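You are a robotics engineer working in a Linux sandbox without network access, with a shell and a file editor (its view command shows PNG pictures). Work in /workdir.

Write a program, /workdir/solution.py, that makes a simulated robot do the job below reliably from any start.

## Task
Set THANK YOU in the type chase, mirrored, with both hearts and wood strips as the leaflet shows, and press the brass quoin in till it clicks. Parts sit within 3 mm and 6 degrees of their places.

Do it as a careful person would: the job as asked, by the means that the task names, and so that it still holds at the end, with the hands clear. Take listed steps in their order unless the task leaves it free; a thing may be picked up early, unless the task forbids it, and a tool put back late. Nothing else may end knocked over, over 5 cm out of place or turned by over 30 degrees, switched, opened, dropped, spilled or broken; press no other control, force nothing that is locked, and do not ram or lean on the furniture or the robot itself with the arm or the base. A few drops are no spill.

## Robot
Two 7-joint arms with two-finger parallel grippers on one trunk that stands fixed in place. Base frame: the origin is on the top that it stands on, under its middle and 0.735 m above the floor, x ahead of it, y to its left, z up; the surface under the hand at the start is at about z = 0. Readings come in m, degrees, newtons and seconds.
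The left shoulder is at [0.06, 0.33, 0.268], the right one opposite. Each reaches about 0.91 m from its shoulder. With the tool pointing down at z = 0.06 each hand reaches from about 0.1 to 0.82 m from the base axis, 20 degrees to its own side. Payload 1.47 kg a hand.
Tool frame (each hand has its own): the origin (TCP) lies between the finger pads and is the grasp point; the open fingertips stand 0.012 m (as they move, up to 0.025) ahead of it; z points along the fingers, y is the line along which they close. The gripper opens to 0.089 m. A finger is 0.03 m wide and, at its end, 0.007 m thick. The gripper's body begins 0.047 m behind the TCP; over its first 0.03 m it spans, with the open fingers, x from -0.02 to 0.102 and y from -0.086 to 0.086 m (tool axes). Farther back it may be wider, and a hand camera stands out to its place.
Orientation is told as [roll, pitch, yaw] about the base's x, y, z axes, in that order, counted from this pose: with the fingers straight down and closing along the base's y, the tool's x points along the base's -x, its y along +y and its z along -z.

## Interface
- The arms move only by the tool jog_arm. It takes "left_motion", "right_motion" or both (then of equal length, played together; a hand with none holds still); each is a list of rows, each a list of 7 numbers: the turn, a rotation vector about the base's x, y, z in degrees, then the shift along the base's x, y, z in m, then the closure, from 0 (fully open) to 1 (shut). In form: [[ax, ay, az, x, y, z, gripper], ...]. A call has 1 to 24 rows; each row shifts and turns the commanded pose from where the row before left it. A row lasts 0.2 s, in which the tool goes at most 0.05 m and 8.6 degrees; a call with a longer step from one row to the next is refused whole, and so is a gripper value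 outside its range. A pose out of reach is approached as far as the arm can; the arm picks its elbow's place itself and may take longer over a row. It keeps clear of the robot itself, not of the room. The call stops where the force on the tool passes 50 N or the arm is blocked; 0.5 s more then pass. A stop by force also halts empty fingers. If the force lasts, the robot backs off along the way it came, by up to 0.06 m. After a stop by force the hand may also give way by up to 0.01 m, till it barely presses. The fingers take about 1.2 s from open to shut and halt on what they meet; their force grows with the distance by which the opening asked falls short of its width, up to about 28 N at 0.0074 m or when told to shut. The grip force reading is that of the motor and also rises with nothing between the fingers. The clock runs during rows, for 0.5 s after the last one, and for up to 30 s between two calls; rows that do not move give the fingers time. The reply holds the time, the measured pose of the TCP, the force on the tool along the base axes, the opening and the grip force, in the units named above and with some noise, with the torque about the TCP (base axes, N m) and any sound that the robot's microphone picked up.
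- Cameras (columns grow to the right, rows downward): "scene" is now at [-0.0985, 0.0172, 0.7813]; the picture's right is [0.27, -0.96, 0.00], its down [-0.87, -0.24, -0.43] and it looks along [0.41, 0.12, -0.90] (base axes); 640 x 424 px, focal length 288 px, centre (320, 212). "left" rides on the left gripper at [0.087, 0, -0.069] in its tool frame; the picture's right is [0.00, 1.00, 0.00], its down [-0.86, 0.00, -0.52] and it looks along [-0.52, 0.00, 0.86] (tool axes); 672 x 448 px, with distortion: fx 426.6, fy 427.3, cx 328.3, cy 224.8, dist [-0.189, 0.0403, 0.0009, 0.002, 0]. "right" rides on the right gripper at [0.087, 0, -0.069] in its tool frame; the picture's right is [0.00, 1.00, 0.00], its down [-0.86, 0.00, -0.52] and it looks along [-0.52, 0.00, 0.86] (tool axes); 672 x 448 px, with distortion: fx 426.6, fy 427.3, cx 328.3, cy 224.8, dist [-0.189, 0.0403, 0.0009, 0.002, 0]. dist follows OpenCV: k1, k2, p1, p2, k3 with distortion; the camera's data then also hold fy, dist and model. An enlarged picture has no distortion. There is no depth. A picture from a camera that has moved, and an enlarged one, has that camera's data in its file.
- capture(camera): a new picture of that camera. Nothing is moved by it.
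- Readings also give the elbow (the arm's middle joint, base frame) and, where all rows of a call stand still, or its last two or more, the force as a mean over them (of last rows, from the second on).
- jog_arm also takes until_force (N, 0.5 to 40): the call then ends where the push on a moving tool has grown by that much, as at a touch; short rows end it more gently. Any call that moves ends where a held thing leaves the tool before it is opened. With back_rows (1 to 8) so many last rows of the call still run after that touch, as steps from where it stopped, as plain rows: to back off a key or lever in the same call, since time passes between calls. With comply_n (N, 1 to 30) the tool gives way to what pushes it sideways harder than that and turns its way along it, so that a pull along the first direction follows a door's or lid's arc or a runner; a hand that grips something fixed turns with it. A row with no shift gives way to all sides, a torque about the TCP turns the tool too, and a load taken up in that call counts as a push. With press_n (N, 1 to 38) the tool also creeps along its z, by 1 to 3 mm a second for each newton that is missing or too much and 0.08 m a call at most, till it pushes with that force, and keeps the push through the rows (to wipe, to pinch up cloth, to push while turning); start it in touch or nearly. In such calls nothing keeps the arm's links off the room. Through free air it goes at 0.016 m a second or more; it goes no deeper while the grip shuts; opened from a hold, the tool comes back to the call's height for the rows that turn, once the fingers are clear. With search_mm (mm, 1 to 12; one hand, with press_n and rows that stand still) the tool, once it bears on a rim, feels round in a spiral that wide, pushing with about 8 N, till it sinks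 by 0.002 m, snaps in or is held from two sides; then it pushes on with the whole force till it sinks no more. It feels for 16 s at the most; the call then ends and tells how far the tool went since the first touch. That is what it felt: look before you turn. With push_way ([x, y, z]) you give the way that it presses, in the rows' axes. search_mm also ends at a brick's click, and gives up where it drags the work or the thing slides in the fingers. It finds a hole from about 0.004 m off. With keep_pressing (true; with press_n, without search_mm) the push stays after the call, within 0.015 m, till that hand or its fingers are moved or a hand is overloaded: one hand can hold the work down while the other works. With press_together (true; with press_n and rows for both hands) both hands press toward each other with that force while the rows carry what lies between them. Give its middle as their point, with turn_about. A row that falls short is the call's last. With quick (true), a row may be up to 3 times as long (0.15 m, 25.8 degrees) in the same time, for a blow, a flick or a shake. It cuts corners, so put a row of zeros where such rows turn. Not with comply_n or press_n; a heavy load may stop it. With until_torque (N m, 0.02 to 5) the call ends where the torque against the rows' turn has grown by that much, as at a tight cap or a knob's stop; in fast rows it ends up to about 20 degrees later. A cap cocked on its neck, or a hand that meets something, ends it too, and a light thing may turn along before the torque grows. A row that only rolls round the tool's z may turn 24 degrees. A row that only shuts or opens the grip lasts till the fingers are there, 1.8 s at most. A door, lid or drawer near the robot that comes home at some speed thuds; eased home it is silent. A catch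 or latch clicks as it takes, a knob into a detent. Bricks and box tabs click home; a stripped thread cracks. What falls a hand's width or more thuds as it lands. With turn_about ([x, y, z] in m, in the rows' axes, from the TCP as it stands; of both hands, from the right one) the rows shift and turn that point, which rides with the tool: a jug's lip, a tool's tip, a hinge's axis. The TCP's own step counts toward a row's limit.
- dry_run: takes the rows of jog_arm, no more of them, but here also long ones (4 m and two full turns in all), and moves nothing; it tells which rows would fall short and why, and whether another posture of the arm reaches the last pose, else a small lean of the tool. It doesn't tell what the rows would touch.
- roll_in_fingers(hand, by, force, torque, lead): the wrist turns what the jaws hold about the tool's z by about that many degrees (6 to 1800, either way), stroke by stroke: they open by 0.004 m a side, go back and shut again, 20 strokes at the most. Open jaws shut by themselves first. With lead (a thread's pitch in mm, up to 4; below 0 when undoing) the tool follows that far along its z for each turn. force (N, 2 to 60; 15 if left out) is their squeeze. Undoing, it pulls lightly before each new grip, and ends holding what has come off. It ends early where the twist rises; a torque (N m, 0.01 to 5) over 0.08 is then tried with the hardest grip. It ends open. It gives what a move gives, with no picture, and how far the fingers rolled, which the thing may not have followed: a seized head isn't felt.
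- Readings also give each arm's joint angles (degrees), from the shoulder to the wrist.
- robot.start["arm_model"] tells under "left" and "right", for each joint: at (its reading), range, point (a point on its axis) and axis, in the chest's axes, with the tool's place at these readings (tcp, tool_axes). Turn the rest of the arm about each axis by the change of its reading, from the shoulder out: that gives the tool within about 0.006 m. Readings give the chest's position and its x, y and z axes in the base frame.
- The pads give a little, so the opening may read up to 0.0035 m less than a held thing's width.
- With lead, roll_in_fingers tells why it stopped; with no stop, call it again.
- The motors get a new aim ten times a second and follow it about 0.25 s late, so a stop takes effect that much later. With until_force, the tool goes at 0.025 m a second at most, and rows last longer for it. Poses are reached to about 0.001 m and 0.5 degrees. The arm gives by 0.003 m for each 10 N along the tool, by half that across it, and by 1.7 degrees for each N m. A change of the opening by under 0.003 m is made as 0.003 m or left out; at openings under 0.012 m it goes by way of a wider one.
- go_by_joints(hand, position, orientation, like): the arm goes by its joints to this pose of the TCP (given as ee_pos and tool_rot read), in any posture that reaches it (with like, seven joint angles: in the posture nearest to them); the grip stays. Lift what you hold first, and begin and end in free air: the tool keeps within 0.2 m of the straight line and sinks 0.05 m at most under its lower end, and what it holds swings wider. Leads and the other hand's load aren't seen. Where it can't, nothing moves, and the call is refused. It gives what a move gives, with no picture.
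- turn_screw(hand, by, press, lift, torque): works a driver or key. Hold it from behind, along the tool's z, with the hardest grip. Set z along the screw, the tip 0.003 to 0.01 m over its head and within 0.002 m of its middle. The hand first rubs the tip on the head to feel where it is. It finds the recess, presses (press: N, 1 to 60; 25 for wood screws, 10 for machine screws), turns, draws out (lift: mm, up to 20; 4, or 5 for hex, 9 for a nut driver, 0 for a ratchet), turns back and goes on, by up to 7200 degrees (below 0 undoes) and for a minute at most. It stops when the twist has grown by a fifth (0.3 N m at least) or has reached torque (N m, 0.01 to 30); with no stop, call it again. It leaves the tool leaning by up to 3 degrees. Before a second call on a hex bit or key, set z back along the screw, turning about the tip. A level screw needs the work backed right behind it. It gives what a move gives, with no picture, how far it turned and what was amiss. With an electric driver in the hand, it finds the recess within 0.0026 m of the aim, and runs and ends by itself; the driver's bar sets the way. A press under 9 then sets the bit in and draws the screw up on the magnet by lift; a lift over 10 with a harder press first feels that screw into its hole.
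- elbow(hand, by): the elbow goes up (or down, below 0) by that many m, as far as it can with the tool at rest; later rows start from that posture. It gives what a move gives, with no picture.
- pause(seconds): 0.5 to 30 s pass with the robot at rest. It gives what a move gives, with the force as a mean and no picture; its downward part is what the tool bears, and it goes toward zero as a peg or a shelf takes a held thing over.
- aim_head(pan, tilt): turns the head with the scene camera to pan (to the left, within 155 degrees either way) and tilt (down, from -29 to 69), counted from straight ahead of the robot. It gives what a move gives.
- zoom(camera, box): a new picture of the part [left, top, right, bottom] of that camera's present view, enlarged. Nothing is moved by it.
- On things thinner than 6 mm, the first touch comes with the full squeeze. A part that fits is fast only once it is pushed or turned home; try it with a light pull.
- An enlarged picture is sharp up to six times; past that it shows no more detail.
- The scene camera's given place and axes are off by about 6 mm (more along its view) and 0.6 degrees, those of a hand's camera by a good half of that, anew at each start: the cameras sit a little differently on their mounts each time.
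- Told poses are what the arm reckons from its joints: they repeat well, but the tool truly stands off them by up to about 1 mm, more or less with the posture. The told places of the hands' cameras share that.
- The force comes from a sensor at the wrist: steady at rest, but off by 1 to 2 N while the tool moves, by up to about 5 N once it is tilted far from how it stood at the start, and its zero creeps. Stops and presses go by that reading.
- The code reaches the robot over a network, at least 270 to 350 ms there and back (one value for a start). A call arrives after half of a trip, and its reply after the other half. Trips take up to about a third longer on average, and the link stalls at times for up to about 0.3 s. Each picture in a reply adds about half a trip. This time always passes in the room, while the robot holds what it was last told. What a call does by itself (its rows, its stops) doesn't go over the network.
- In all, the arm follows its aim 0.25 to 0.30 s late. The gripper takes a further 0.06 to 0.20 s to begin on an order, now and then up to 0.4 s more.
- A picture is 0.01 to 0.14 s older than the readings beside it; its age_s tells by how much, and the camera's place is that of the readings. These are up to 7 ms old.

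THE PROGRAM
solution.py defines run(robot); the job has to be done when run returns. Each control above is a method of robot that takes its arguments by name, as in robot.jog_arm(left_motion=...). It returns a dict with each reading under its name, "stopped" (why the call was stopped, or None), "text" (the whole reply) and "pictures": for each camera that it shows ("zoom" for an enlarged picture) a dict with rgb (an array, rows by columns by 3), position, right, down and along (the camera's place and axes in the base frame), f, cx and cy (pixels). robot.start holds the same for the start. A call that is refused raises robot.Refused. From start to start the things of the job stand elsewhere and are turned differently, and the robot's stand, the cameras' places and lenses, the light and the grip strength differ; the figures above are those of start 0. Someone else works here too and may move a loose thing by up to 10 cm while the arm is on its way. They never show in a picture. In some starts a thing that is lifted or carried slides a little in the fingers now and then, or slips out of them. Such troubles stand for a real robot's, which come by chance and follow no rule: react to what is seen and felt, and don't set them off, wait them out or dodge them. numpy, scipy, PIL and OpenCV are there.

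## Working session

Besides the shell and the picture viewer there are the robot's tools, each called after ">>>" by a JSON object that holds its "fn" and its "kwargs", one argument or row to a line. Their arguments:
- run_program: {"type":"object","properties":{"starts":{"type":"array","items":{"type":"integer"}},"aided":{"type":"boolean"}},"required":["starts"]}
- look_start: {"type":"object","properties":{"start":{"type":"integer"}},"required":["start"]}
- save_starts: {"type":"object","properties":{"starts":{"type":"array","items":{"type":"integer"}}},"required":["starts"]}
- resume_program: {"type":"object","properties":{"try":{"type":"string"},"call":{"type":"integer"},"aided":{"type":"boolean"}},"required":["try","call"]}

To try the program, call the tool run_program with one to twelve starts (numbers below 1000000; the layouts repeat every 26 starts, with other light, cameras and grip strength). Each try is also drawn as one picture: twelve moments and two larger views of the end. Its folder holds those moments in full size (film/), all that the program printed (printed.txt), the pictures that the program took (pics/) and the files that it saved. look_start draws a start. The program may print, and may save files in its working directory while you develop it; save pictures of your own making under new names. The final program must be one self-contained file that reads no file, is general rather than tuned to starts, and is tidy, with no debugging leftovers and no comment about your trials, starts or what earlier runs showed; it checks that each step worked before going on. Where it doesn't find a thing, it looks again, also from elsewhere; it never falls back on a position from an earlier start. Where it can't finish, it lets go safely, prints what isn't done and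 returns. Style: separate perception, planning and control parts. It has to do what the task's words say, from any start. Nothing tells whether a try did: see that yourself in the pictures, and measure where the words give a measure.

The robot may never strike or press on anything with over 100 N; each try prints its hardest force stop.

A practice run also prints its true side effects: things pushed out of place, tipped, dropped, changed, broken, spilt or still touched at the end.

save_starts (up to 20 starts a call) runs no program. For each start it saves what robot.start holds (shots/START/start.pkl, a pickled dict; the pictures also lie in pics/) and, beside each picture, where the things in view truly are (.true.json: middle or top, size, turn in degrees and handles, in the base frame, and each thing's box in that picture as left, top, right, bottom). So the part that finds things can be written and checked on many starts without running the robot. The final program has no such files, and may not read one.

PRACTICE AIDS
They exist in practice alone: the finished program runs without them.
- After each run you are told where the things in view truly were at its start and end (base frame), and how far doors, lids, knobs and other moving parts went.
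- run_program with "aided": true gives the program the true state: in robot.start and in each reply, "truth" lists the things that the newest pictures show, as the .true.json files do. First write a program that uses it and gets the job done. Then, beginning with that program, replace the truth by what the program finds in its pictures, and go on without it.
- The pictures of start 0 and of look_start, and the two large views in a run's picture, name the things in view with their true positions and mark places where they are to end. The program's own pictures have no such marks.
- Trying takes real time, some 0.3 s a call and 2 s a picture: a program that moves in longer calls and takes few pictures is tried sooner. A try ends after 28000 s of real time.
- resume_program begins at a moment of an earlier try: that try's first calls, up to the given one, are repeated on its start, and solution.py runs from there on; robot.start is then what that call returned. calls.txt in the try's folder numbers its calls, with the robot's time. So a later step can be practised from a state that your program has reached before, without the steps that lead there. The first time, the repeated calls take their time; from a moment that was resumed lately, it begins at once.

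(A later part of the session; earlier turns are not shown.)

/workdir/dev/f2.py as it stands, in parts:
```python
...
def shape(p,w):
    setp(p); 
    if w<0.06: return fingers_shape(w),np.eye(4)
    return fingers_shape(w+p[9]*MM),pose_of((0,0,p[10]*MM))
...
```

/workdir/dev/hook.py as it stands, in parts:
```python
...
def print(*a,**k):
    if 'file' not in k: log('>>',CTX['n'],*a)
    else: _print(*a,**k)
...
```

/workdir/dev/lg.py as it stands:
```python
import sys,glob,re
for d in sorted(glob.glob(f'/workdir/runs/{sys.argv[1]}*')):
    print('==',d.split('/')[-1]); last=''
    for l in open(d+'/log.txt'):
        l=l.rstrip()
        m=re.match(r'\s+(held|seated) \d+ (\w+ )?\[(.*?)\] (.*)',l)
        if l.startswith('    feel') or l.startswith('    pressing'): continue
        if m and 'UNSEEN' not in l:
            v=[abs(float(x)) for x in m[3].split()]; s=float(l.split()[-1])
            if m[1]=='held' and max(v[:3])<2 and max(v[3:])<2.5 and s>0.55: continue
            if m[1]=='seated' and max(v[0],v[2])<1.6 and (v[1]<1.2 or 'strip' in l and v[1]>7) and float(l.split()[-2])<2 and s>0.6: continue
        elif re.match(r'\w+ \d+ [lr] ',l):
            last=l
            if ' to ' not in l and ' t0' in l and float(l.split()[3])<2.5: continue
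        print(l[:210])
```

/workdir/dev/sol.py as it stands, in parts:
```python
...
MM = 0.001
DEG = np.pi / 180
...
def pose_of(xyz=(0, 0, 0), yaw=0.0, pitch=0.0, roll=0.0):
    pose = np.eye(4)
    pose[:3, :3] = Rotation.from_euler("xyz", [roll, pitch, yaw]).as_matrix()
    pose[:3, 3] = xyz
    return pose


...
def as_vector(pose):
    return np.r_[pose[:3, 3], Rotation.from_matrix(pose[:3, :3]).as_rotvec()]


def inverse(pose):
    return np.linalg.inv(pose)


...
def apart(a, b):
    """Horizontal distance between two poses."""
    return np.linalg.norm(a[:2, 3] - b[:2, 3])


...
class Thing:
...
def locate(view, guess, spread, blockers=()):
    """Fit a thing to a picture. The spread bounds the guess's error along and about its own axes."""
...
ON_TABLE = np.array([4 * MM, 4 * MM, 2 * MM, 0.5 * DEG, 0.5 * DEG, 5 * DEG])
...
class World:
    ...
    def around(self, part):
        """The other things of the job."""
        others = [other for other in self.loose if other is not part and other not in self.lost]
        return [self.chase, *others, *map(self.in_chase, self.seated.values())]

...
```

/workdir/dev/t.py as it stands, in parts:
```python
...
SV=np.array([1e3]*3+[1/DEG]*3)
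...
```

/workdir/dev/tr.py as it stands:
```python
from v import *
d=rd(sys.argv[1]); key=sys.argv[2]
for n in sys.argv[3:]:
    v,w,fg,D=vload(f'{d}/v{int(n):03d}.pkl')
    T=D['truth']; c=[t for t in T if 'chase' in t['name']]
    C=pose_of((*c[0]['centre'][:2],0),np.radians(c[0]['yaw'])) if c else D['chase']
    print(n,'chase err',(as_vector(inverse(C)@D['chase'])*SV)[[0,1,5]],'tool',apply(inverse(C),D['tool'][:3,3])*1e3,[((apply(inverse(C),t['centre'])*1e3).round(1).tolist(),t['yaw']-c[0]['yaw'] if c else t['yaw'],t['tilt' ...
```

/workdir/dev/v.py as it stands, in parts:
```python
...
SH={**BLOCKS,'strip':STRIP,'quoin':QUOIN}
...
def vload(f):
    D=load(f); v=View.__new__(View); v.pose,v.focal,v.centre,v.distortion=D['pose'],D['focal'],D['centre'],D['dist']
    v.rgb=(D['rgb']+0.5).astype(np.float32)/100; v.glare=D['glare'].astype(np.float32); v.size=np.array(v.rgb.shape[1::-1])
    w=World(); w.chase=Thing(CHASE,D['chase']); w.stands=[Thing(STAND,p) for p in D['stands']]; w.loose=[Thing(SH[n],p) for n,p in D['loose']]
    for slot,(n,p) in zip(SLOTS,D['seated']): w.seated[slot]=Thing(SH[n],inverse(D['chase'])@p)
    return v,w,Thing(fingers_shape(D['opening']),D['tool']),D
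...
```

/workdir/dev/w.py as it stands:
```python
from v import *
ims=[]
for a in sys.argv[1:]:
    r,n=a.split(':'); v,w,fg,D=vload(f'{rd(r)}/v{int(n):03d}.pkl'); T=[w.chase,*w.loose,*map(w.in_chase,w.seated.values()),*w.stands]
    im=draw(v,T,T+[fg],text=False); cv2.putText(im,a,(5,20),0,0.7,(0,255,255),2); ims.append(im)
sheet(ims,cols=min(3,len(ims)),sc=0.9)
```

```bash
cd /workdir && cat dev/v.py; ls runs | tail -40; du -sh runs; python3 dev/lg.py 028 | grep -v '! posture\|stops so far' | cut -c1-200 | head -220
```

```text
from t import *
SH={**BLOCKS,'strip':STRIP,'quoin':QUOIN}
def rd(n):
    return sorted(glob.glob(f'/workdir/runs/{n}*'))[0] if '/' not in str(n) else n
def vload(f):
    D=load(f); v=View.__new__(View); v.pose,v.focal,v.centre,v.distortion=D['pose'],D['focal'],D['centre'],D['dist']
    v.rgb=(D['rgb']+0.5).astype(np.float32)/100; v.glare=D['glare'].astype(np.float32); v.size=np.array(v.rgb.shape[1::-1])
    w=World(); w.chase=Thing(CHASE,D['chase']); w.stands=[Thing(STAND,p) for p in D['stands']]; w.loose=[Thing(SH[n],p) for n,p in D['loose']]
    for slot,(n,p) in zip(SLOTS,D['seated']): w.seated[slot]=Thing(SH[n],inverse(D['chase'])@p)
    return v,w,Thing(fingers_shape(D['opening']),D['tool']),D
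if __name__=='__main__':
    d=rd(sys.argv[1]); fs=sorted(glob.glob(d+'/v*.pkl')); ims=[]
    sel=[fs[int(a)] if a[0]=='-' else f'{d}/v{int(a):03d}.pkl' for a in sys.argv[2:]] or fs
    for f in sel:
        v,w,fg,D=vload(f); T=[w.chase,*w.loose,*map(w.in_chase,w.seated.values()),*w.stands]
        im=draw(v,T,T+[fg],text=False); cv2.putText(im,f[-7:-4],(5,20),0,0.7,(0,255,255),2); ims.append(im)
    sheet(ims,cols=min(3,len(ims)),sc=0.9)
def pics(d):
    out=[]
    for f in sorted(glob.glob(rd(d)+'/pics/*.json')):
        if 'true' in f: continue
        p=json.load(open(f)); g=glob.glob(f[:-5]+'.png')+glob.glob(f[:-5]+'.jpg')
        p['rgb']=cv2.imread(g[0])[...,::-1].copy(); p['file']=f.split('/')[-1]; out.append(p)
    return out
010_start1
010_start10
010_start12
010_start14
010_start17
010_start20
010_start22
010_start24
010_start25
010_start3
010_start5
010_start8
011_start4
012_start2
013_start2
014_start2
015_start2
016_start2
017_start2
018_start2
019_start2
020_start2
021_start2
022_start2
023_start1
023_start3
024_start2
025_start1
025_start2
026_start1
027_start10
027_start17
027_start3
027_start7
028_start13
028_start18
028_start19
028_start21
028_start24
028_start25
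2.1G	runs
== 028_start13
stock 49 missing ['K'] stands ['[534.2 -17.7 -90.3]', '[695.3 301.6 176.9]', '[729.9 -96.4 90.2]']  corr [-4.2 1.9 -3.3 0.2 0.2 0.7] err .....wood f:4.y type:4..heart :4...
stock 52 missing [] stands ['[534.2 -17.7 -90.3]', '[695.3 301.6 176.9]', '[729.9 -96.4 90.2]']  corr [-4.2 1.9 -3.3 0.2 0.2 0.7] err .....wood f:4.y type:4..heart :4...
T 52 r 3.6 from [117, 243, 10] t0 to [277, 13] t0 lean 15
A 121 l 3.3 from [102, -51, 10] t0 to [327, -112] t0 lean 15
>> 176 Setback: the fingers did not get hold of the K.
K 180 l 3.4 from [178, 494, 10] t0 to [252, -87] t0 lean 15
Y 258 l 4.9 from [171, 341, 10] t0 to [252, -87] t0 lean 30
heart 352 r 5.3 from [445, 270, 10] t0 to [302, -112] t0 lean 45
  seated 415 heart [-3.4 -0.1 0.4] 0.1 0.82
>> 415 Setback: the heart does not lie in its place.
  FALLEN 418 heart ('[313.6 195.8 17.7]', -92, 1, np.float64(0.72)) [([0.314, 0.197, 0.02], -92.0, 0)]
>> 418 Setback: no hand can bring the heart.
  FALLEN 419 heart ('[313.6 195.8 17.8]', -92, 1, np.float64(0.72)) [([0.314, 0.197, 0.02], -92.0, 0)]
>> 419 Setback: no hand can bring the heart.
  FALLEN 420 heart ('[313.6 195.8 17.8]', -92, 1, np.float64(0.74)) [([0.314, 0.197, 0.02], -92.0, 0)]
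>> 420 Setback: no hand can bring the heart.
  FALLEN 421 heart ('[313.6 195.8 17.8]', -92, 1, np.float64(0.73)) [([0.314, 0.197, 0.02], -92.0, 0)]
>> 421 Setback: no hand can bring the heart.
  FALLEN 422 heart ('[313.5 195.7 17.6]', -92, 1, np.float64(0.78)) [([0.314, 0.197, 0.02], -92.0, 0)]
>> 422 Setback: no hand can bring the heart.
  FALLEN 423 heart ('[313.6 195.8 17.7]', -92, 1, np.float64(0.72)) [([0.314, 0.197, 0.02], -92.0, 0)]
>> 423 Setback: no hand can bring the heart.
  FALLEN 424 heart ('[313.6 195.8 17.8]', -92, 1, np.float64(0.73)) [([0.314, 0.197, 0.02], -92.0, 0)]
>> 424 Setback: no hand can bring the heart.
  FALLEN 425 heart ('[313.6 195.8 17.7]', -92, 1, np.float64(0.74)) [([0.314, 0.197, 0.02], -92.0, 0)]
>> 425 Setback: no hand can bring the heart.
  FALLEN 426 heart ('[313.6 195.8 17.8]', -92, 1, np.float64(0.74)) [([0.314, 0.197, 0.02], -92.0, 0)]
>> 426 Setback: no hand can bring the heart.
  FALLEN 427 heart ('[313.6 195.8 17.8]', -92, 1, np.float64(0.72)) [([0.314, 0.197, 0.02], -92.0, 0)]
>> 427 Setback: no hand can bring the heart.
  FALLEN 428 heart ('[313.5 195.7 17.6]', -93, 1, np.float64(0.73)) [([0.314, 0.197, 0.02], -92.0, 0)]
>> 428 Setback: no hand can bring the heart.
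  FALLEN 429 heart ('[313.5 195.7 17.7]', -92, 1, np.float64(0.76)) [([0.314, 0.197, 0.02], -92.0, 0)]
>> 429 Setback: no hand can bring the heart.
  FALLEN 430 heart ('[313.6 195.8 17.8]', -92, 1, np.float64(0.71)) [([0.314, 0.197, 0.02], -92.0, 0)]
>> 430 Setback: no hand can bring the heart.
  FALLEN 431 heart ('[313.5 195.7 17.6]', -92, 1, np.float64(0.73)) [([0.314, 0.197, 0.02], -92.0, 0)]
>> 431 Setback: no hand can bring the heart.
  FALLEN 432 heart ('[313.6 195.8 17.9]', -92, 1, np.float64(0.74)) [([0.314, 0.197, 0.02], -92.0, 0)]
>> 432 Setback: no hand can bring the heart.
  FALLEN 433 heart ('[313.6 195.8 17.7]', -92, 1, np.float64(0.76)) [([0.314, 0.197, 0.02], -92.0, 0)]
>> 433 Setback: no hand can bring the heart.
  FALLEN 434 heart ('[313.5 195.8 17.7]', -92, 1, np.float64(0.79)) [([0.314, 0.197, 0.02], -92.0, 0)]
>> 434 Setback: no hand can bring the heart.
  FALLEN 435 heart ('[313.5 195.7 17.7]', -92, 1, np.float64(0.76)) [([0.314, 0.197, 0.02], -92.0, 0)]
>> 435 Setback: no hand can bring the heart.
  FALLEN 436 heart ('[313.5 195.9 17.7]', -93, 1, np.float64(0.75)) [([0.314, 0.197, 0.02], -92.0, 0)]
>> 436 Setback: no hand can bring the heart.
  FALLEN 437 heart ('[313.6 195.8 17.7]', -92, 1, np.float64(0.76)) [([0.314, 0.197, 0.02], -92.0, 0)]
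>> 437 Setback: no hand can bring the heart.
  FALLEN 438 heart ('[313.6 195.8 17.7]', -92, 1, np.float64(0.73)) [([0.314, 0.197, 0.02], -92.0, 0)]
>> 438 Setback: no hand can bring the heart.
  FALLEN 439 heart ('[313.5 195.8 17.7]', -92, 1, np.float64(0.76)) [([0.314, 0.197, 0.02], -92.0, 0)]
>> 439 Setback: no hand can bring the heart.
  FALLEN 440 heart ('[313.5 195.7 17.5]', -92, 1, np.float64(0.72)) [([0.314, 0.197, 0.02], -92.0, 0)]
>> 440 Setback: no hand can bring the heart.
  FALLEN 441 heart ('[313.5 195.8 17.7]', -93, 1, np.float64(0.72)) [([0.314, 0.197, 0.02], -92.0, 0)]
>> 441 Setback: no hand can bring the heart.
  FALLEN 442 heart ('[313.6 195.8 17.7]', -92, 1, np.float64(0.74)) [([0.314, 0.197, 0.02], -92.0, 0)]
>> 442 Setback: no hand can bring the heart.
  FALLEN 443 heart ('[313.5 195.7 17.7]', -92, 1, np.float64(0.8)) [([0.314, 0.197, 0.02], -92.0, 0)]
>> 443 Setback: no hand can bring the heart.
  FALLEN 444 heart ('[313.5 195.8 17.7]', -92, 1, np.float64(0.73)) [([0.314, 0.197, 0.02], -92.0, 0)]
>> 444 Setback: no hand can bring the heart.
  FALLEN 445 heart ('[313.5 195.7 17.7]', -92, 1, np.float64(0.84)) [([0.314, 0.197, 0.02], -92.0, 0)]
>> 445 Setback: no hand can bring the heart.
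  FALLEN 446 heart ('[313.6 195.8 17.7]', -92, 1, np.float64(0.74)) [([0.314, 0.197, 0.02], -92.0, 0)]
>> 446 Setback: no hand can bring the heart.
>> 446 Stopped, as too much has gone wrong. Not done: heart, strip, quoin.
cpu 316 calls 452
FINAL . . . . . . . . . . . strip:56.5mm/0/z0/t0 quoin:158.5mm/52/z-8/t0
== 028_start18
stock 51 missing ['T'] stands ['[534.6 -18.3 -90.2]', '[698.2 307.8 179.2]', '[730.2 -99.8 90.5]'] K:0.89 corr [2.7 0.9 1.3 0.2 -0.3 -0.2] err ....k type:4.......brass :4.
stock 54 missing [] stands ['[534.6 -18.3 -90.2]', '[698.2 307.8 179.2]', '[730.2 -99.8 90.5]']  corr [2.7 0.9 1.3 0.2 -0.3 -0.2] err .............brass :4.
T 54 l 3.6 from [224, 462, 10] t0
K 128 l 7.5 from [150, 376, 10] t0 to [183, -73] t0 lean 45
  seated 168 K [0.9 -3.7 0.3] 0.1 0.83
>> 168 Setback: the K does not lie in its place.
  FALLEN 171 K ('[357.7 150.1 17.7]', -91, 1, np.float64(0.98)) [([0.358, 0.15, 0.02], -91.0, 0)]
K 171 r 0.5 from [358, 150, 18] t1
   ! 190 jog_arm stopped in row 3 (right hand): the held thing left the tool; the commanded pose is now the measured one
>> 190 Setback: the right hand did not get there: stopped in row 3 (right hand): the held thing left the tool; the commanded pose is now the measured one.
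>> 192 Setback: the K has slipped out.
  FALLEN 195 K ('[358.8 151.1 19.6]', -90, 1, np.float64(0.86)) [([0.358, 0.151, 0.02], -89.0, 0)]
K 195 r 0.3 from [359, 151, 20] t1
  REVIEW 213 T [0.2 -0.0 1.1] 2.9 0.94
>> 318 Setback: the O does not go down.
  held 322 [-0.4 0.0 -3.3 -0.0 1.6 -0.0] 0.86
  seated 433 quoin [0.5 -0.7 2.7] 0.9 1.00
   ! 441 jog_arm heard: snap
   press 442 [1.1 -56.7 60.4] [0.8, 0.5, -0.4] True
>> 444 The type is set and the quoin has clicked.
cpu 91 calls 452
FINAL . . . . . . . . . . . . .
== 028_start19
stock 47 missing ['strip'] stands ['[525.8 67.6 -88.4]', '[698.0 399.7 179.1]', '[772.3 123.0 89.6]']  corr [9.6 4.7 -8.9 0.5 -0.5 -0.3] err .t type:6.a type:4.k type:4wood f:310...u type:4.wood f:7.
stock 50 missing [] stands ['[525.8 67.6 -88.4]', '[698.0 399.7 179.1]', '[772.3 123.0 89.6]']  corr [9.6 4.7 -8.9 0.5 -0.5 -0.3] err .t type:6.a type:4.k type:4wood f:6...u type:4.wood f:7.
T 50 l 3.7 from [211, 394, 10] t0 to [278, 15] t0 lean 15
  REVIEW 158 T [0.0 0.1 0.4] 3.0 0.96
  seated 184 strip [-1.7 -19.0 -1.2] 0.2 0.94
Y 224 l 3.6 from [439, 390, 10] t0 to [278, 15] t0 lean 15
   ! 267 jog_arm stopped in row 4 (left hand): the held thing left the tool; the commanded pose is now the measured one
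>> 267 Setback: the left hand did not get there: stopped in row 4 (left hand): the held thing left the tool; the commanded pose is now the measured one.
>> 269 Setback: the O has slipped out.
U 291 l 5.2 from [172, 325, 10] t0 to [328, -60] t0 lean 30
strip 344 l 2.7 from [199, 490, 6] t0
quoin 372 l 5.0 from [78, 425, 8] t0 to [278, -60] t0 lean 30
  seated 409 quoin [0.2 -0.1 2.0] 1.0 0.99
   ! 416 jog_arm heard: snap
   press 417 [0.0 -56.4 66.1] [0.2, -0.7, -0.2] True
>> 419 The type is set and the quoin has clicked.
cpu 85 calls 425
FINAL . . . . . . . . . . . . .
== 028_start21
stock 49 missing ['A', 'K', 'strip'] stands ['[515.8 57.1 -89.1]', '[699.2 404.3 -180.0]', '[728.5 0.8 90.6]']  corr [-0.0 -8.3 2.4 -0.5 -0.1 -0.5] err ....wood f:597........
stock 52 missing ['strip'] stands ['[515.8 57.1 -89.1]', '[699.2 404.3 -180.0]', '[728.5 0.8 90.6]']  corr [-0.0 -8.3 2.4 -0.5 -0.1 -0.5] err .t type:7...wood f:597........
stock 56 missing [] stands ['[515.8 57.1 -89.1]', '[699.2 404.3 -180.0]', '[728.5 0.8 90.6]']  corr [-0.0 -8.3 2.4 -0.5 -0.1 -0.5] err .t type:7............
T 56 l 5.3 from [434, 413, 10] t0 to [269, -30] t0 lean 15
  REVIEW 168 T [-2.1 0.1 1.1] 1.3 0.88
K 168 l 4.9 from [94, 418, 10] t0 to [269, -30] t0 lean 30
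  held 185 [-0.2 0.2 0.4 0.7 0.0 -0.1] 0.48
>> 202 Setback: the K does not fit in at the end of its line.
>> 227 Setback: the K does not fit in at the end of its line.
  REVIEW 237 N [-3.8 -1.1 0.1] 0.9 0.93
  FALLEN 239 N ('[257.2 176.4 17.8]', -90, 0, np.float64(0.93)) [([0.257, 0.175, 0.02], 90.0, 0)]
  REVIEW 256 T [-2.2 0.1 1.2] 1.1 0.98
  held 307 [-0.8 0.1 -2.8 -0.0 -0.3 -0.1] 0.81
  seated 321 strip [2.5 0.2 0.3] 0.5 0.69
  seated 505 quoin [-0.3 -0.2 1.6] 0.9 1.00
   ! 511 jog_arm stopped in row 2 (left hand): the force on the tool passed its limit at 50 N (the readings are from after the stop); the commanded pose is now the measured one
   ! 514 jog_arm heard: snap
   press 515 [-0.4 -56.1 59.4] [0.4, -0.3, 0.4] True
>> 517 The type is set and the quoin has clicked.
cpu 96 calls 523
FINAL . . . . . . . . . . . . .
== 028_start24
stock 48 missing ['heart', 'O', 'heart', 'strip'] stands ['[699.7 -92.0 -180.0]', '[535.9 -419.3 -89.8]']  corr [-0.2 2.8 1.5 0.2 -0.2 -0.2] err .........wood f:617.
stock 52 missing ['strip'] stands ['[699.7 -92.0 -180.0]', '[535.9 -419.3 -89.8]']  corr [-0.2 2.8 1.5 0.2 -0.2 -0.2] err ............wood f:617.
stock 56 missing ['strip'] stands ['[699.7 -92.0 -180.0]', '[535.9 -419.3 -89.8]']  corr [-0.2 2.8 1.5 0.2 -0.2 -0.2] err ............wood f:617.
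stock 60 missing [] stands ['[699.7 -92.0 -180.0]', '[535.9 -419.3 -89.8]'] strip:0.78 corr [-0.2 2.8 1.5 0.2 -0.2 -0.2] err ............wood f:37.
  held 87 [-1.1 0.1 -2.6 0.0 2.4 0.0] 0.73
  seated 95 H [-0.2 -2.8 0.2] 0.4 0.91
>> 95 Setback: the H does not lie in its place.
  FALLEN 98 H ('[306.9 -288.2 18.8]', 116, 0, np.float64(0.94)) [([0.306, -0.288, 0.02], 116.0, 0)]
  seated 115 H [-0.4 -2.3 0.6] 0.5 0.95
  REVIEW 115 H [-0.2 -2.3 0.8] 0.6 0.95
  held 127 [-1.0 -0.0 -3.2 -0.0 2.2 0.0] 0.70
N 135 r 3.6 from [227, -437, 10] t0
  seated 152 N [1.1 -2.0 0.2] 0.1 0.88
  REVIEW 152 N [1.1 -2.0 0.3] 0.2 0.89
  seated 172 K [0.8 -3.3 0.6] 0.3 0.61
>> 172 Setback: the K does not lie in its place.
  FALLEN 175 K ('[267.5 -207.1 18.1]', -64, 0, np.float64(0.77)) [([0.267, -0.207, 0.02], -65.0, 0)]
  seated 193 K [0.7 -3.2 0.5] 0.4 0.64
>> 193 Setback: the K does not lie in its place.
  FALLEN 196 K ('[267.8 -207.0 18.0]', -64, 1, np.float64(0.78)) [([0.267, -0.207, 0.02], -64.0, 0)]
K 196 r 0.3 from [268, -207, 18] t1
  seated 214 K [0.8 -3.1 0.7] 0.3 0.63
>> 214 Setback: the K does not lie in its place.
  FALLEN 217 K ('[267.7 -206.8 18.0]', -64, 1, np.float64(0.89)) [([0.267, -0.207, 0.02], -64.0, 0)]
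K 217 r 0.4 from [268, -207, 18] t1
  seated 235 K [0.9 -2.0 0.5] 0.3 0.73
heart 271 r 2.8 from [241, -567, 10] t0 to [383, -73] t0 lean 0
O 348 r 1.8 from [269, -673, 10] t0 to [383, -73] t0 lean 0
   ! 365 go_by_joints stopped (right hand): the held thing left the tool; the commanded pose is now the measured one
>> 365 Setback: the right hand did not get there: stopped (right hand): the held thing left the tool; the commanded pose is now the measured one.
>> 368 Setback: the O has slipped out.
  FALLEN 371 O None []
  FALLEN 373 O None []
  FALLEN 375 O None []
  FALLEN 377 O None []
stock 388 missing [] stands ['[699.7 -92.0 -180.0]', '[535.9 -419.3 -89.8]'] strip:0.78 corr [-0.2 2.8 1.5 0.2 -0.2 -0.2] err .wood f:581.o type:287.heart :101wood f:37.
stock 391 missing [] stands ['[699.7 -92.0 -180.0]', '[535.9 -419.3 -89.8]'] O:0.84 strip:0.78 corr [-0.2 2.8 1.5 0.2 -0.2 -0.2] err .wood f:581.o type:82.heart :101wood f:37.
stock 395 missing [] stands ['[699.7 -92.0 -180.0]', '[535.9 -419.3 -89.8]'] strip:0.78 corr [-0.2 2.8 1.5 0.2 -0.2 -0.2] err .wood f:581.o type:83.heart :102wood f:37.
stock 399 missing [] stands ['[699.7 -92.0 -180.0]', '[535.9 -419.3 -89.8]'] strip:0.77 corr [-0.2 2.8 1.5 0.2 -0.2 -0.2] err .wood f:579.o type:83.heart :102wood f:39.
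O 399 r 2.0 from [325, -612, 10] t0 to [383, -73] t0 lean 0
  seated 447 O [0.1 -2.5 -0.7] 0.3 0.98
  REVIEW 447 O [0.0 -2.5 -0.8] 0.3 0.97
heart 465 r 1.8 from [299, -482, 10] t0 to [383, -73] t0 lean 0
  held 486 [0.7 0.0 -2.8 0.0 0.4 0.0] 0.79
>> 515 Setback: the heart does not fit in at the end of its line.
heart 525 l 2.5 from [359, -174, 10] t0
  seated 545 heart [1.0 -2.5 0.2] 0.2 0.79
strip 545 r 3.8 from [367, -595, 6] t0 to [258, -48] t0 lean 0
   ! 566 go_by_joints stopped (right hand): the held thing left the tool; the commanded pose is now the measured one
>> 566 Setback: the right hand did not get there: stopped (right hand): the held thing left the tool; the commanded pose is now the measured one.
strip 570 l 2.6 from [259, -50, 6] t0
  REVIEW 598 heart [0.7 -2.2 0.3] 0.7 0.92
quoin 607 l 3.5 from [421, -159, 8] t0 to [358, -173] t0 lean 0
>> 628 Setback: go_by_joints was refused: it found no way there; nothing moved.
quoin 634 l 4.2 from [359, -198, 8] t0
>> 640 Setback: go_by_joints was refused: it found no way there; nothing moved.
quoin 646 l 7.2 from [358, -199, 8] t0
>> 652 Setback: go_by_joints was refused: it found no way there; nothing moved.
quoin 658 r 7.6 from [358, -199, 8] t0
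  seated 691 quoin [0.0 -0.0 2.3] 0.5 0.98
>> 706 Setback: go_by_joints was refused: it found no way there; nothing moved.
>> 707 Setback: go_by_joints was refused: it found no way there; nothing moved.
   ! 728 jog_arm heard: snap
   press 729 [-0.1 -56.2 67.5] [-0.1, -0.4, 0.4] True
>> 731 The type is set and the quoin has clicked.
cpu 167 calls 739
FINAL . . . . . . . . . . . . .
== 028_start25
stock 48 missing ['H', 'N', 'O', 'strip'] stands ['[648.5 -37.4 -179.7]', '[483.7 -365.2 -89.7]']  corr [-0.8 -4.1 2.4 0.1 -0.1 0.1] err ....wood f:5..u type:5heart :4wood f:625brass :8album :7
stock 52 missing [] stands ['[648.5 -37.4 -179.7]', '[483.7 -365.2 -89.7]'] H:0.88 N:0.80 corr [-0.8 -4.1 2.4 0.1 -0.1 0.1] err ......wood f:5...u type:5heart :4..album :7
T 52 r 2.2 from [-21, -92, 10] t0 to [279, -122] t0 lean 0
>> 65 Setback: go_by_joints was refused: it found no way there; nothing moved.
N 129 r 3.0 from [34, -438, 10] t0 to [229, -72] t0 lean 30
  held 145 [-1.2 -0.0 -3.3 -0.1 15.0 0.0] 0.68
>> 145 Setback: the N has shifted in the fingers.
  seated 228 strip [0.0 0.0 0.0] UNSEEN
heart 231 l 2.8 from [90, -194, 10] t0 to [279, -122] t0 lean 0
   ! 240 go_by_joints stopped (left hand): the held thing left the tool; the commanded pose is now the measured one
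>> 240 Setback: the left hand did not get there: stopped (left hand): the held thing left the tool; the commanded pose is now the measured one.
O 284 r 2.6 from [329, -547, 10] t0 to [279, -122] t0 lean 0
U 339 r 2.1 from [133, 86, 10] t0 to [279, -97] t0 lean 0
strip 426 r 3.4 from [157, -544, 6] t0 to [254, -97] t0 lean 0
  held 441 [0.0 0.1 -2.0 0.0 -0.3 0.0] 0.84
```

```bash
cd /workdir/dev && cat t.py | head -60; cat > c1.py <<'EOF'
from v import *
import pickle
rows=[]
for d in sorted(glob.glob('/workdir/runs/02[5-8]*')):
  fs=sorted(glob.glob(d+'/v*.pkl'))
  for f in fs:
    if 'start13' in d and int(f[-7:-4])>420: continue
    v,w,fg,D=vload(f); T=D['truth'] or []; c=[t for t in T if 'chase' in t['name']]
    if not c or np.linalg.norm(D['tool'][:2,3]-D['chase'][:2,3])>0.11: continue
    C=pose_of((*c[0]['centre'][:2],0),np.radians(c[0]['yaw']))
    bl=[fg]+([Thing(SH[D['held'][0]],D['held'][1])] if D['held'] else [])
    loose=[p for p in w.loose if not(D['held'] and p.shape.name==D['held'][0] and 0)]
    bl+=[*w.stands,*w.around(None)[1:]]
    e=lambda p:(as_vector(inverse(C)@p)*SV)[[0,1,2,5]]
    a=locate(v,w.chase,ON_TABLE*[2,2,1,1,1,0.4],bl); b=locate(v,w.chase,np.array([1.5*MM,1.5*MM,1.5*MM,0.4*DEG,0.4*DEG,0.7*DEG]),bl)
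    rows.append((f[14:],e(w.chase.pose),e(a.pose),a.support,e(b.pose),b.support))
    if apart(a.pose,b.pose)>1*MM or abs(e(a.pose)[:2]).max()>2.8: print(f[14:],e(w.chase.pose),'wide',e(a.pose),f'{a.support:.2f}','tight',e(b.pose),f'{b.support:.2f}',flush=True)
pickle.dump(rows,open('c1.pkl','wb'))
print(len(rows),np.percentile([r[3] for r in rows],[1,5,25,50]))
EOF
time python3 c1.py
```

```text
import sys,pickle,glob,time,json; sys.path.insert(0,'/workdir/dev')
from sol import *
import sol
np.set_printoptions(suppress=True,linewidth=200,precision=2)
def load(f): return pickle.load(open(f,'rb'))
def toolpose(st,h):
    T=pose_of(st[h+'_ee_pos'],*np.radians(st[h+'_tool_rot'])[::-1]); return T@TOOL_DOWN
def shape_of(n):
    if 'letter' in n: return BLOCKS[n[7].upper()]
    for k,s in (('heart',BLOCKS['heart']),('strip',STRIP),('quoin',QUOIN),('chase',CHASE),('leaflet',STAND)):
        if k in n: return s
def things_of(truth): return [Thing(shape_of(t['name']),pose_of((*t['centre'][:2],t['foot_top_z'][0]),np.radians(t['yaw']))) for t in truth if shape_of(t['name'])]
def draw(view,things,blockers=(),gain=128,text=True):
    im=np.ascontiguousarray((view.rgb*gain).clip(0,255).astype(np.uint8)[...,::-1])
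    for t in things:
        o=Outline(view,t,[b for b in blockers if b is not t])
        for u in o.pixels: cv2.circle(im,tuple(int(a) for a in np.round(u*16)),10,(255,0,255),-1,cv2.LINE_AA,4)
        if text and len(o.pixels): cv2.putText(im,f'{t.shape.name} {t.support:.2f}',tuple(int(a) for a in o.pixels.min(0)),0,0.45,(0,255,255),1)
    return im
def sheet(ims,f='/workdir/pics/a.png',cols=3,sc=0.9):
    ims=[cv2.resize(i,(int(672*sc),int(448*sc)),interpolation=cv2.INTER_AREA) for i in ims]
    while len(ims)%cols: ims.append(ims[0]*0)
    cv2.imwrite(f,np.vstack([np.hstack(ims[i:i+cols]) for i in range(0,len(ims),cols)]))
SV=np.array([1e3]*3+[1/DEG]*3)
SURVEY={int(d.split('start')[1]):d for d in glob.glob('/workdir/runs/009_*')+glob.glob('/workdir/runs/010_*')}
NOM=np.eye(4); NOM[:3,:3]=Rotation.from_matrix(np.c_[[0,1,0],[-.857,0,-.515],[-.515,0,.857]]).as_matrix(); NOM[:3,3]=[.087,0,-.069]
def sview(pic): return View(pic,told_camera(pic))
025_start2/v124.pkl [ 0.41  0.11  0.   -0.17] wide [-4.16 -4.54  2.99  0.19] 0.78 tight [-0.02 -1.62  0.63 -0.2 ] 0.58
025_start2/v136.pkl [-4.15 -4.53  0.    0.17] wide [ 0.41  2.51  2.29 -0.12] 0.77 tight [-3.09 -5.47 -0.56  0.1 ] 0.48
025_start2/v356.pkl [ 0.22  0.41  0.   -0.09] wide [-2.99  0.65  0.18 -0.35] 0.80 tight [-2.21  1.62 -1.19 -0.39] 0.66
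025_start2/v368.pkl [-2.98  0.66  0.   -0.35] wide [-5.42  0.53  4.64 -0.31] 0.98 tight [-3.08  1.18  1.61 -0.4 ] 0.70
025_start2/v370.pkl [-5.42  0.52  0.   -0.32] wide [-2.99 -2.42  0.97 -0.35] 0.85 tight [-3.9  -1.35  2.25 -0.32] 0.86
025_start2/v372.pkl [-3.01 -2.42  0.   -0.35] wide [-3.06  3.4   3.47 -0.41] 0.81 tight [-2.27 -0.85 -1.1  -0.14] 0.72
025_start2/v401.pkl [-3.08  3.38  0.   -0.43] wide [ 0.54  0.35 -0.28 -0.13] 0.98 tight [-1.18  0.65 -0.74 -0.32] 0.70
025_start2/v404.pkl [-3.08  3.38  0.   -0.43] wide [ 0.6   0.04 -0.18 -0.06] 1.00 tight [-1.86  1.15  1.88 -0.1 ] 0.66
025_start2/v421.pkl [-3.08  3.38  0.   -0.43] wide [ 0.63  0.47  0.02 -0.11] 1.00 tight [-1.77  0.56 -0.14 -0.11] 0.70
025_start2/v538.pkl [ 0.26  0.61  0.   -0.11] wide [-4.71 -2.91  4.2  -0.27] 0.77 tight [ 1.53  0.41 -0.   -0.27] 0.62
025_start2/v612.pkl [ 0.16  0.19  0.   -0.16] wide [-2.77 -4.53  0.22 -0.28] 0.75 tight [-1.27 -0.04  1.03  0.13] 0.55
025_start2/v617.pkl [-4.16 -4.44  0.   -0.29] wide [-1.56 -3.96  0.05 -0.18] 0.68 tight [-2.71 -3.81  0.57 -0.14] 0.67
025_start2/v620.pkl [-4.16 -4.44  0.   -0.29] wide [-5.   -0.08  4.6  -0.2 ] 0.97 tight [-2.79 -2.13  1.13 -0.21] 0.57
025_start2/v623.pkl [-5.03 -0.07  0.   -0.2 ] wide [-3.9  -2.59  0.47 -0.33] 0.75 tight [-4.37 -2.52  0.52 -0.35] 0.71
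025_start2/v629.pkl [-4.25 -2.61  0.   -0.35] wide [-3.92 -2.94  3.26 -0.09] 0.79 tight [-3.82 -2.97  2.7  -0.08] 0.77
025_start2/v651.pkl [-3.92 -2.94  0.   -0.08] wide [-0.32  0.18 -0.21 -0.39] 0.92 tight [-1.71 -0.69 -1.47  0.17] 0.53
025_start2/v669.pkl [ 0.47  0.31  0.   -0.  ] wide [ 0.6   0.6   0.25 -0.16] 0.87 tight [-0.47  0.61  0.18 -0.21] 0.87
025_start2/v694.pkl [ 0.61  0.61  0.   -0.16] wide [-2.27 -3.9  -0.04 -0.29] 0.74 tight [-1.38  1.31  0.96 -0.05] 0.51
025_start2/v704.pkl [-2.25 -3.89  0.   -0.27] wide [ 2.69 -0.11  4.47 -0.26] 0.79 tight [-0.83 -5.28 -0.93 -0.35] 0.56
025_start2/v714.pkl [ 2.7  -0.1   0.   -0.26] wide [-5.43  1.85  1.4  -0.13] 0.80 tight [ 0.94 -0.08 -0.92 -0.35] 0.74
025_start2/v724.pkl [-5.36  1.81  0.   -0.15] wide [ 4.11  1.74  0.38 -0.52] 0.76 tight [-5.16  1.78  0.06 -0.39] 0.47
025_start2/v747.pkl [ 4.1   1.74  0.   -0.53] wide [ 0.24  0.11 -0.23 -0.16] 1.00 tight [ 1.56  1.47  1.43 -0.36] 0.77
025_start2/v778.pkl [ 0.53  0.21  0.   -0.07] wide [-0.5   0.8   0.15 -0.25] 0.85 tight [ 0.5   0.74  0.24 -0.13] 0.86
025_start2/v802.pkl [ 0.5   0.75  0.   -0.13] wide [-4.22 -3.67  0.32 -0.22] 0.65 tight [-1.64  1.58  0.66  0.13] 0.47
027_start17/v193.pkl [-0.09  0.52  0.    0.29] wide [0.34 0.65 0.06 0.21] 0.95 tight [-0.95  0.65  0.03  0.21] 0.88
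028_start13/v143.pkl [-0.14  0.42  0.   -0.18] wide [-1.3   0.47 -0.33 -0.1 ] 0.93 tight [-0.18  0.61  0.01 -0.22] 1.00
028_start13/v406.pkl [ 0.46  0.51  0.   -0.1 ] wide [ 4.6   0.09 -0.42 -0.12] 0.81 tight [ 0.42  0.07 -0.4  -0.17] 0.81
028_start13/v415.pkl [ 4.6   0.09  0.   -0.12] wide [ 4.31  0.26 -0.25 -0.14] 0.82 tight [ 4.33  0.25 -0.24 -0.14] 0.81
028_start13/v418.pkl [ 4.31  0.26  0.   -0.14] wide [ 0.52  0.28 -0.18 -0.11] 1.00 tight [ 2.96  0.27 -0.29 -0.12] 0.91
028_start21/v508.pkl [ 0.99  0.45  0.   -0.31] wide [ 2.51  0.21 -0.27 -0.23] 0.73 tight [ 0.04  0.21 -0.29 -0.25] 0.96
028_start25/v083.pkl [-3.31  0.97  0.    0.42] wide [ 0.65  0.06 -0.37 -0.04] 0.98 tight [-2.05  0.13 -0.43 -0.  ] 0.63
478 [0.73 0.81 0.93 0.98]
real	2m30.129s
user	2m22.827s
sys	0m6.281s
```

```bash
cd /workdir/dev && python3 w.py 028_start13:406 028_start13:415 028_start21:508 028_start13:143 && python3 - <<'EOF'
import cv2
im=cv2.imread('/workdir/pics/a.png'); print(im.shape)
EOF
```

```text
(806, 1812, 3)
```

View /workdir/pics/a.png

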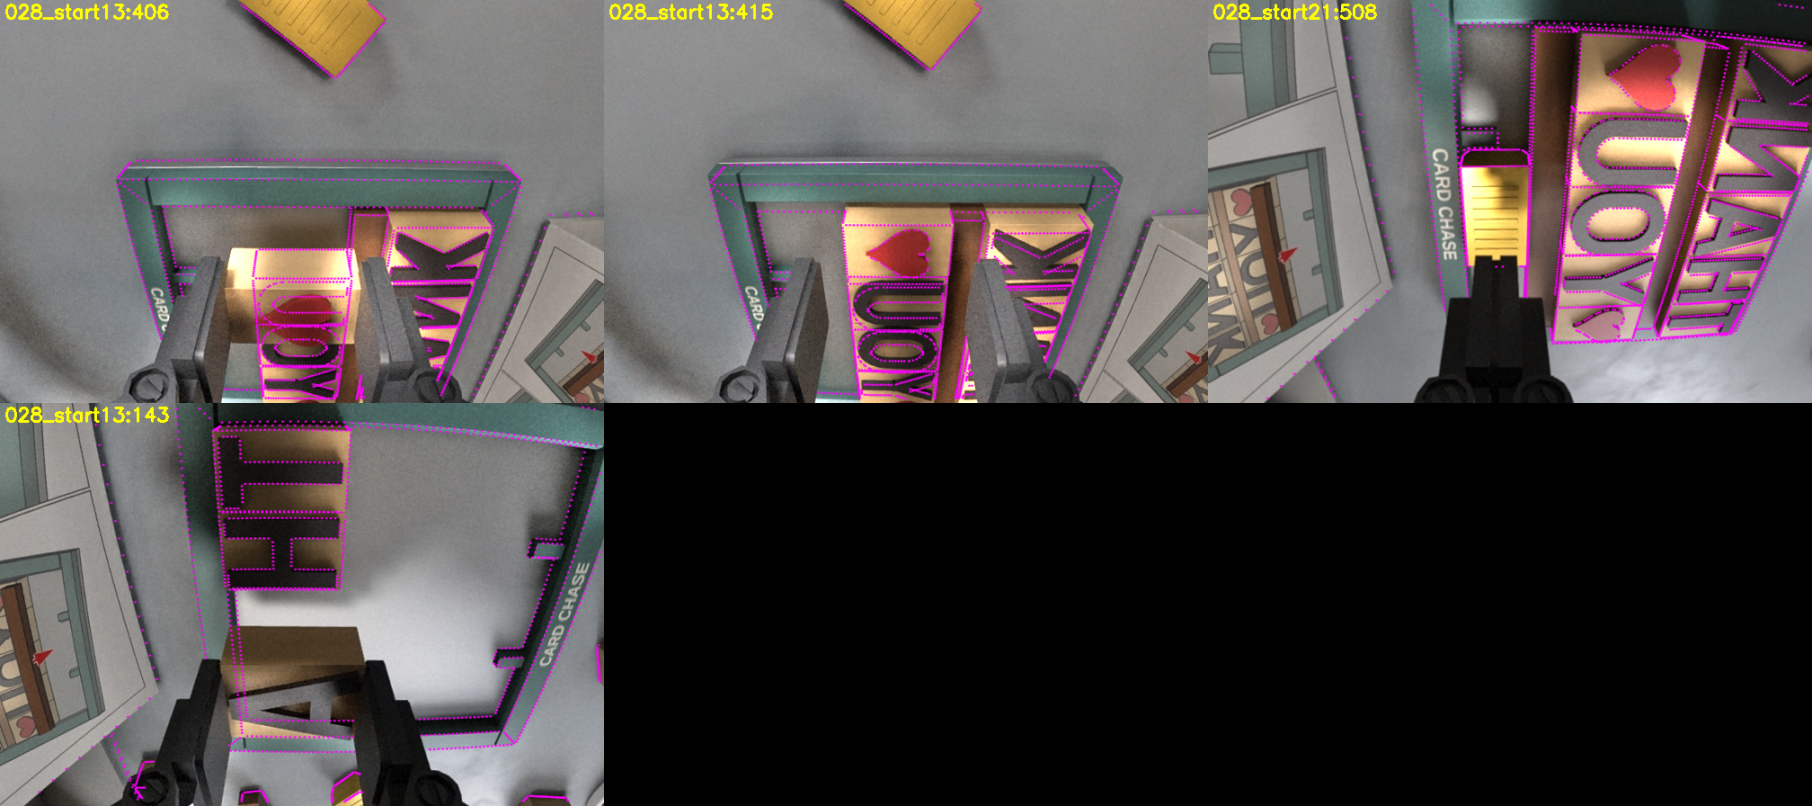

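```bash
cd /workdir && sed -n 5,75p runs/028_start24/log.txt | cut -c1-150; cd dev; python3 tr.py 028_start24 'letter' 95 115 152 172 193 214 235
```

```text
T 60 r 0.5 from [358, -87, 10] t0
    feel 65 [-0.0 -0.0 -26.0] - [-123.0 185.1 36.6] [-0.3, 0.1, 0.0]
  held 70 [0.2 0.1 -0.3 -0.0 0.0 -0.0] 0.78
    feel 72 [0.0 0.0 -26.5] - [50.9 44.4 46.2] [-0.5, 0.0, 0.0]
    feel 73 [3.2 -6.8 -0.0] T [54.0 44.2 46.1] [-1.2, 2.0, 0.2]
    feel 74 [6.8 3.2 0.0] T [53.8 48.8 46.0] [-1.4, -0.4, -0.4]
    feel 75 [0.0 0.0 -4.5] T [53.8 49.0 45.1] [-1.0, -0.2, -0.3]
  seated 78 T [-0.4 0.2 0.3] 0.6 0.96
H 78 r 1.2 from [386, -465, 10] t0
    feel 83 [-0.0 -0.0 -26.0] - [228.7 39.6 36.6] [0.0, -0.1, 0.1]
  held 87 [-1.1 0.1 -2.6 0.0 2.4 0.0] 0.73
    feel 89 [0.0 0.0 -26.5] - [24.3 44.4 48.8] [0.0, 0.0, 0.0]
    feel 90 [3.2 -6.8 -0.0] T [28.0 44.7 48.4] [-0.7, 0.8, -0.1]
    feel 91 [6.8 3.2 0.0] T [28.0 45.8 48.6] [-0.2, 0.6, 0.0]
    feel 92 [0.0 0.0 -4.5] T [28.0 45.6 47.5] [-0.5, 0.0, 0.3]
  seated 95 H [-0.2 -2.8 0.2] 0.4 0.91
>> 95 Setback: the H does not lie in its place.
  FALLEN 98 H ('[306.9 -288.2 18.8]', 116, 0, np.float64(0.94)) [([0.306, -0.288, 0.02], 116.0, 0)]
H 98 r 0.4 from [307, -288, 19] t0
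    feel 103 [0.2 0.1 -26.0] - [28.3 46.0 45.6] [-0.2, -0.2, 0.0]
  held 107 [-0.6 0.1 -0.7 -0.0 0.8 -0.0] 0.74
    feel 109 [0.0 0.0 -26.5] - [24.8 44.1 47.0] [-0.2, 0.1, -0.3]
    feel 110 [3.2 -6.8 -0.0] T [28.5 43.8 46.5] [-0.2, 1.0, -0.1]
    feel 111 [6.8 3.2 0.0] T [28.4 46.4 47.0] [-0.4, 0.2, -0.2]
    feel 112 [0.0 0.0 -4.5] T [28.3 46.1 45.7] [-0.4, 0.1, 0.3]
  seated 115 H [-0.4 -2.3 0.6] 0.5 0.95
  REVIEW 115 H [-0.2 -2.3 0.8] 0.6 0.95
A 115 r 1.6 from [420, -16, 10] t0
    feel 122 [-0.0 -0.0 -26.0] - [-165.2 264.1 36.7] [0.0, 0.0, -0.1]
  held 127 [-1.0 -0.0 -3.2 -0.0 2.2 0.0] 0.70
    feel 129 [0.0 0.0 -26.5] - [-4.2 44.6 49.1] [0.0, -0.2, -0.1]
    feel 130 [3.2 -6.8 -0.0] T [0.1 43.9 48.8] [-0.8, 0.8, -0.3]
    feel 131 [6.8 3.2 0.0] T [0.3 48.2 49.0] [-0.7, 1.0, -0.1]
    feel 132 [0.0 0.0 -4.5] T [0.1 48.1 48.4] [-0.4, 0.2, 0.6]
  seated 135 A [0.8 -0.5 0.4] 0.2 0.95
N 135 r 3.6 from [227, -437, 10] t0
    feel 140 [-0.0 -0.0 -26.0] - [133.4 -88.5 36.3] [-0.4, 0.0, 0.4]
  held 144 [0.7 0.0 0.2 0.0 0.2 -0.1] 0.75
    feel 146 [0.0 0.0 -26.5] - [-36.5 44.7 46.0] [-0.1, -0.1, 0.1]
    feel 147 [3.2 -6.8 -0.0] T [-30.9 44.4 45.4] [-0.6, 0.9, 0.2]
    feel 148 [6.8 3.2 0.0] T [-30.9 46.6 45.9] [-0.6, 1.4, 0.1]
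    feel 149 [0.0 0.0 -4.5] T [-31.3 46.3 44.7] [-0.1, 0.3, 1.0]
  seated 152 N [1.1 -2.0 0.2] 0.1 0.88
  REVIEW 152 N [1.1 -2.0 0.3] 0.2 0.89
K 152 r 0.3 from [217, -105, 10] t0
    feel 158 [-0.0 -0.0 -26.0] - [-167.3 42.7 36.3] [-0.1, -0.1, 0.3]
  held 163 [0.1 -0.0 0.5 0.0 0.6 -0.0] 0.73
    feel 165 [0.0 0.0 -15.0] - [-66.4 44.4 56.8] [0.0, -0.2, 0.1]
    feel 166 [3.2 -6.8 -0.0] T [-61.0 44.5 56.6] [-1.2, 1.4, 0.1]
    feel 167 [0.0 0.0 -11.5] - [-61.2 44.1 45.7] [-0.2, 0.2, 0.1]
    feel 168 [6.8 3.2 0.0] T [-61.1 45.6 45.5] [-0.6, 0.8, 0.4]
    feel 169 [0.0 0.0 -4.5] T [-61.3 45.3 44.3] [-0.4, 0.4, 0.8]
  seated 172 K [0.8 -3.3 0.6] 0.3 0.61
>> 172 Setback: the K does not lie in its place.
  FALLEN 175 K ('[267.5 -207.1 18.1]', -64, 0, np.float64(0.77)) [([0.267, -0.207, 0.02], -65.0, 0)]
K 175 r 0.3 from [268, -207, 18] t0
    feel 180 [0.0 0.0 -26.0] - [-60.6 45.3 45.5] [-0.2, -0.1, 0.1]
  held 184 [-0.0 -0.0 -0.8 -0.0 -0.2 -0.0] 0.69
    feel 186 [0.0 0.0 -15.0] - [-65.3 44.6 58.2] [0.1, -0.2, 0.2]
    feel 187 [3.2 -6.8 -0.0] T [-60.6 44.6 58.0] [-0.8, 1.4, 0.3]
    feel 188 [0.0 0.0 -11.5] - [-60.6 44.7 47.0] [-0.3, 0.2, 0.3]
    feel 189 [6.8 3.2 0.0] T [-60.8 45.3 46.9] [-0.4, 0.8, 0.3]
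    feel 190 [0.0 0.0 -4.5] T [-60.9 45.5 45.8] [-0.4, 0.1, 0.7]
  seated 193 K [0.7 -3.2 0.5] 0.4 0.64
>> 193 Setback: the K does not lie in its place.
  FALLEN 196 K ('[267.8 -207.0 18.0]', -64, 1, np.float64(0.78)) [([0.267, -0.207, 0.02], -64.0, 0)]
K 196 r 0.3 from [268, -207, 18] t1
    feel 201 [0.0 0.0 -26.0] - [-60.3 45.2 44.5] [0.0, 0.4, 0.1]
  held 205 [-0.2 -0.0 0.0 -0.0 -0.1 0.1] 0.73
    feel 207 [0.0 0.0 -15.0] - [-65.2 44.9 57.7] [0.0, 0.4, 0.1]
    feel 208 [3.2 -6.8 -0.0] T [-60.5 44.6 57.0] [-0.4, 1.0, 0.1]
95 chase err [ 0.57  0.26 -0.39] tool [28.58 44.92 79.1 ] [([60.3, 48.4, 20.0], 0.0, 0), ([33.1, 45.0, 20.0], 180.0, 0)]
115 chase err [ 0.32  0.05 -0.35] tool [28.85 45.23 79.4 ] [([60.3, 48.4, 20.0], 0.0, 0), ([32.6, 46.4, 20.0], 180.0, 0)]
152 chase err [-0.01  0.77 -0.35] tool [-30.43  47.55  79.3 ] [([60.3, 48.4, 20.0], 0.0, 0), ([33.1, 47.3, 20.0], 180.0, 0), ([2.6, 48.8, 20.0], 0.0, 0), ([-28.2, 47.1, 20.0], 0.0, 0)]
172 chase err [ 0.4   0.37 -0.44] tool [-60.79  46.23  79.5 ] [([60.3, 48.4, 20.0], 0.0, 0), ([33.1, 47.3, 20.0], 180.0, 0), ([2.6, 48.8, 20.0], 0.0, 0), ([-27.8, 48.0, 20.0], -1.0, 0), ([-56.8, 45.5, 20.0], -1.0, 0)]
193 chase err [ 0.34  0.51 -0.38] tool [-59.93  45.25  78.8 ] [([60.3, 48.4, 20.0], 0.0, 0), ([33.1, 47.3, 20.0], 180.0, 0), ([2.6, 48.8, 20.0], 0.0, 0), ([-27.8, 48.0, 20.0], 0.0, 0), ([-56.8, 45.5, 20.0], 0.0, 0)]
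214 chase err [ 0.26  0.31 -0.43] tool [-59.89  45.79  79.3 ] [([60.3, 48.4, 20.0], 0.0, 0), ([33.1, 47.3, 20.0], 180.0, 0), ([2.6, 48.8, 20.0], 0.0, 0), ([-27.8, 48.0, 20.0], 0.0, 0), ([-56.8, 45.5, 20.0], 0.0, 0)]
235 chase err [ 0.21  0.82 -0.41] tool [-59.63  46.33  79.9 ] [([60.3, 48.4, 20.0], 0.0, 0), ([33.1, 47.3, 20.0], 180.0, 0), ([2.6, 48.8, 20.0], 0.0, 0), ([-27.8, 48.0, 20.0], 0.0, 0), ([-57.3, 46.8, 20.0], 0.0, 0)]
```

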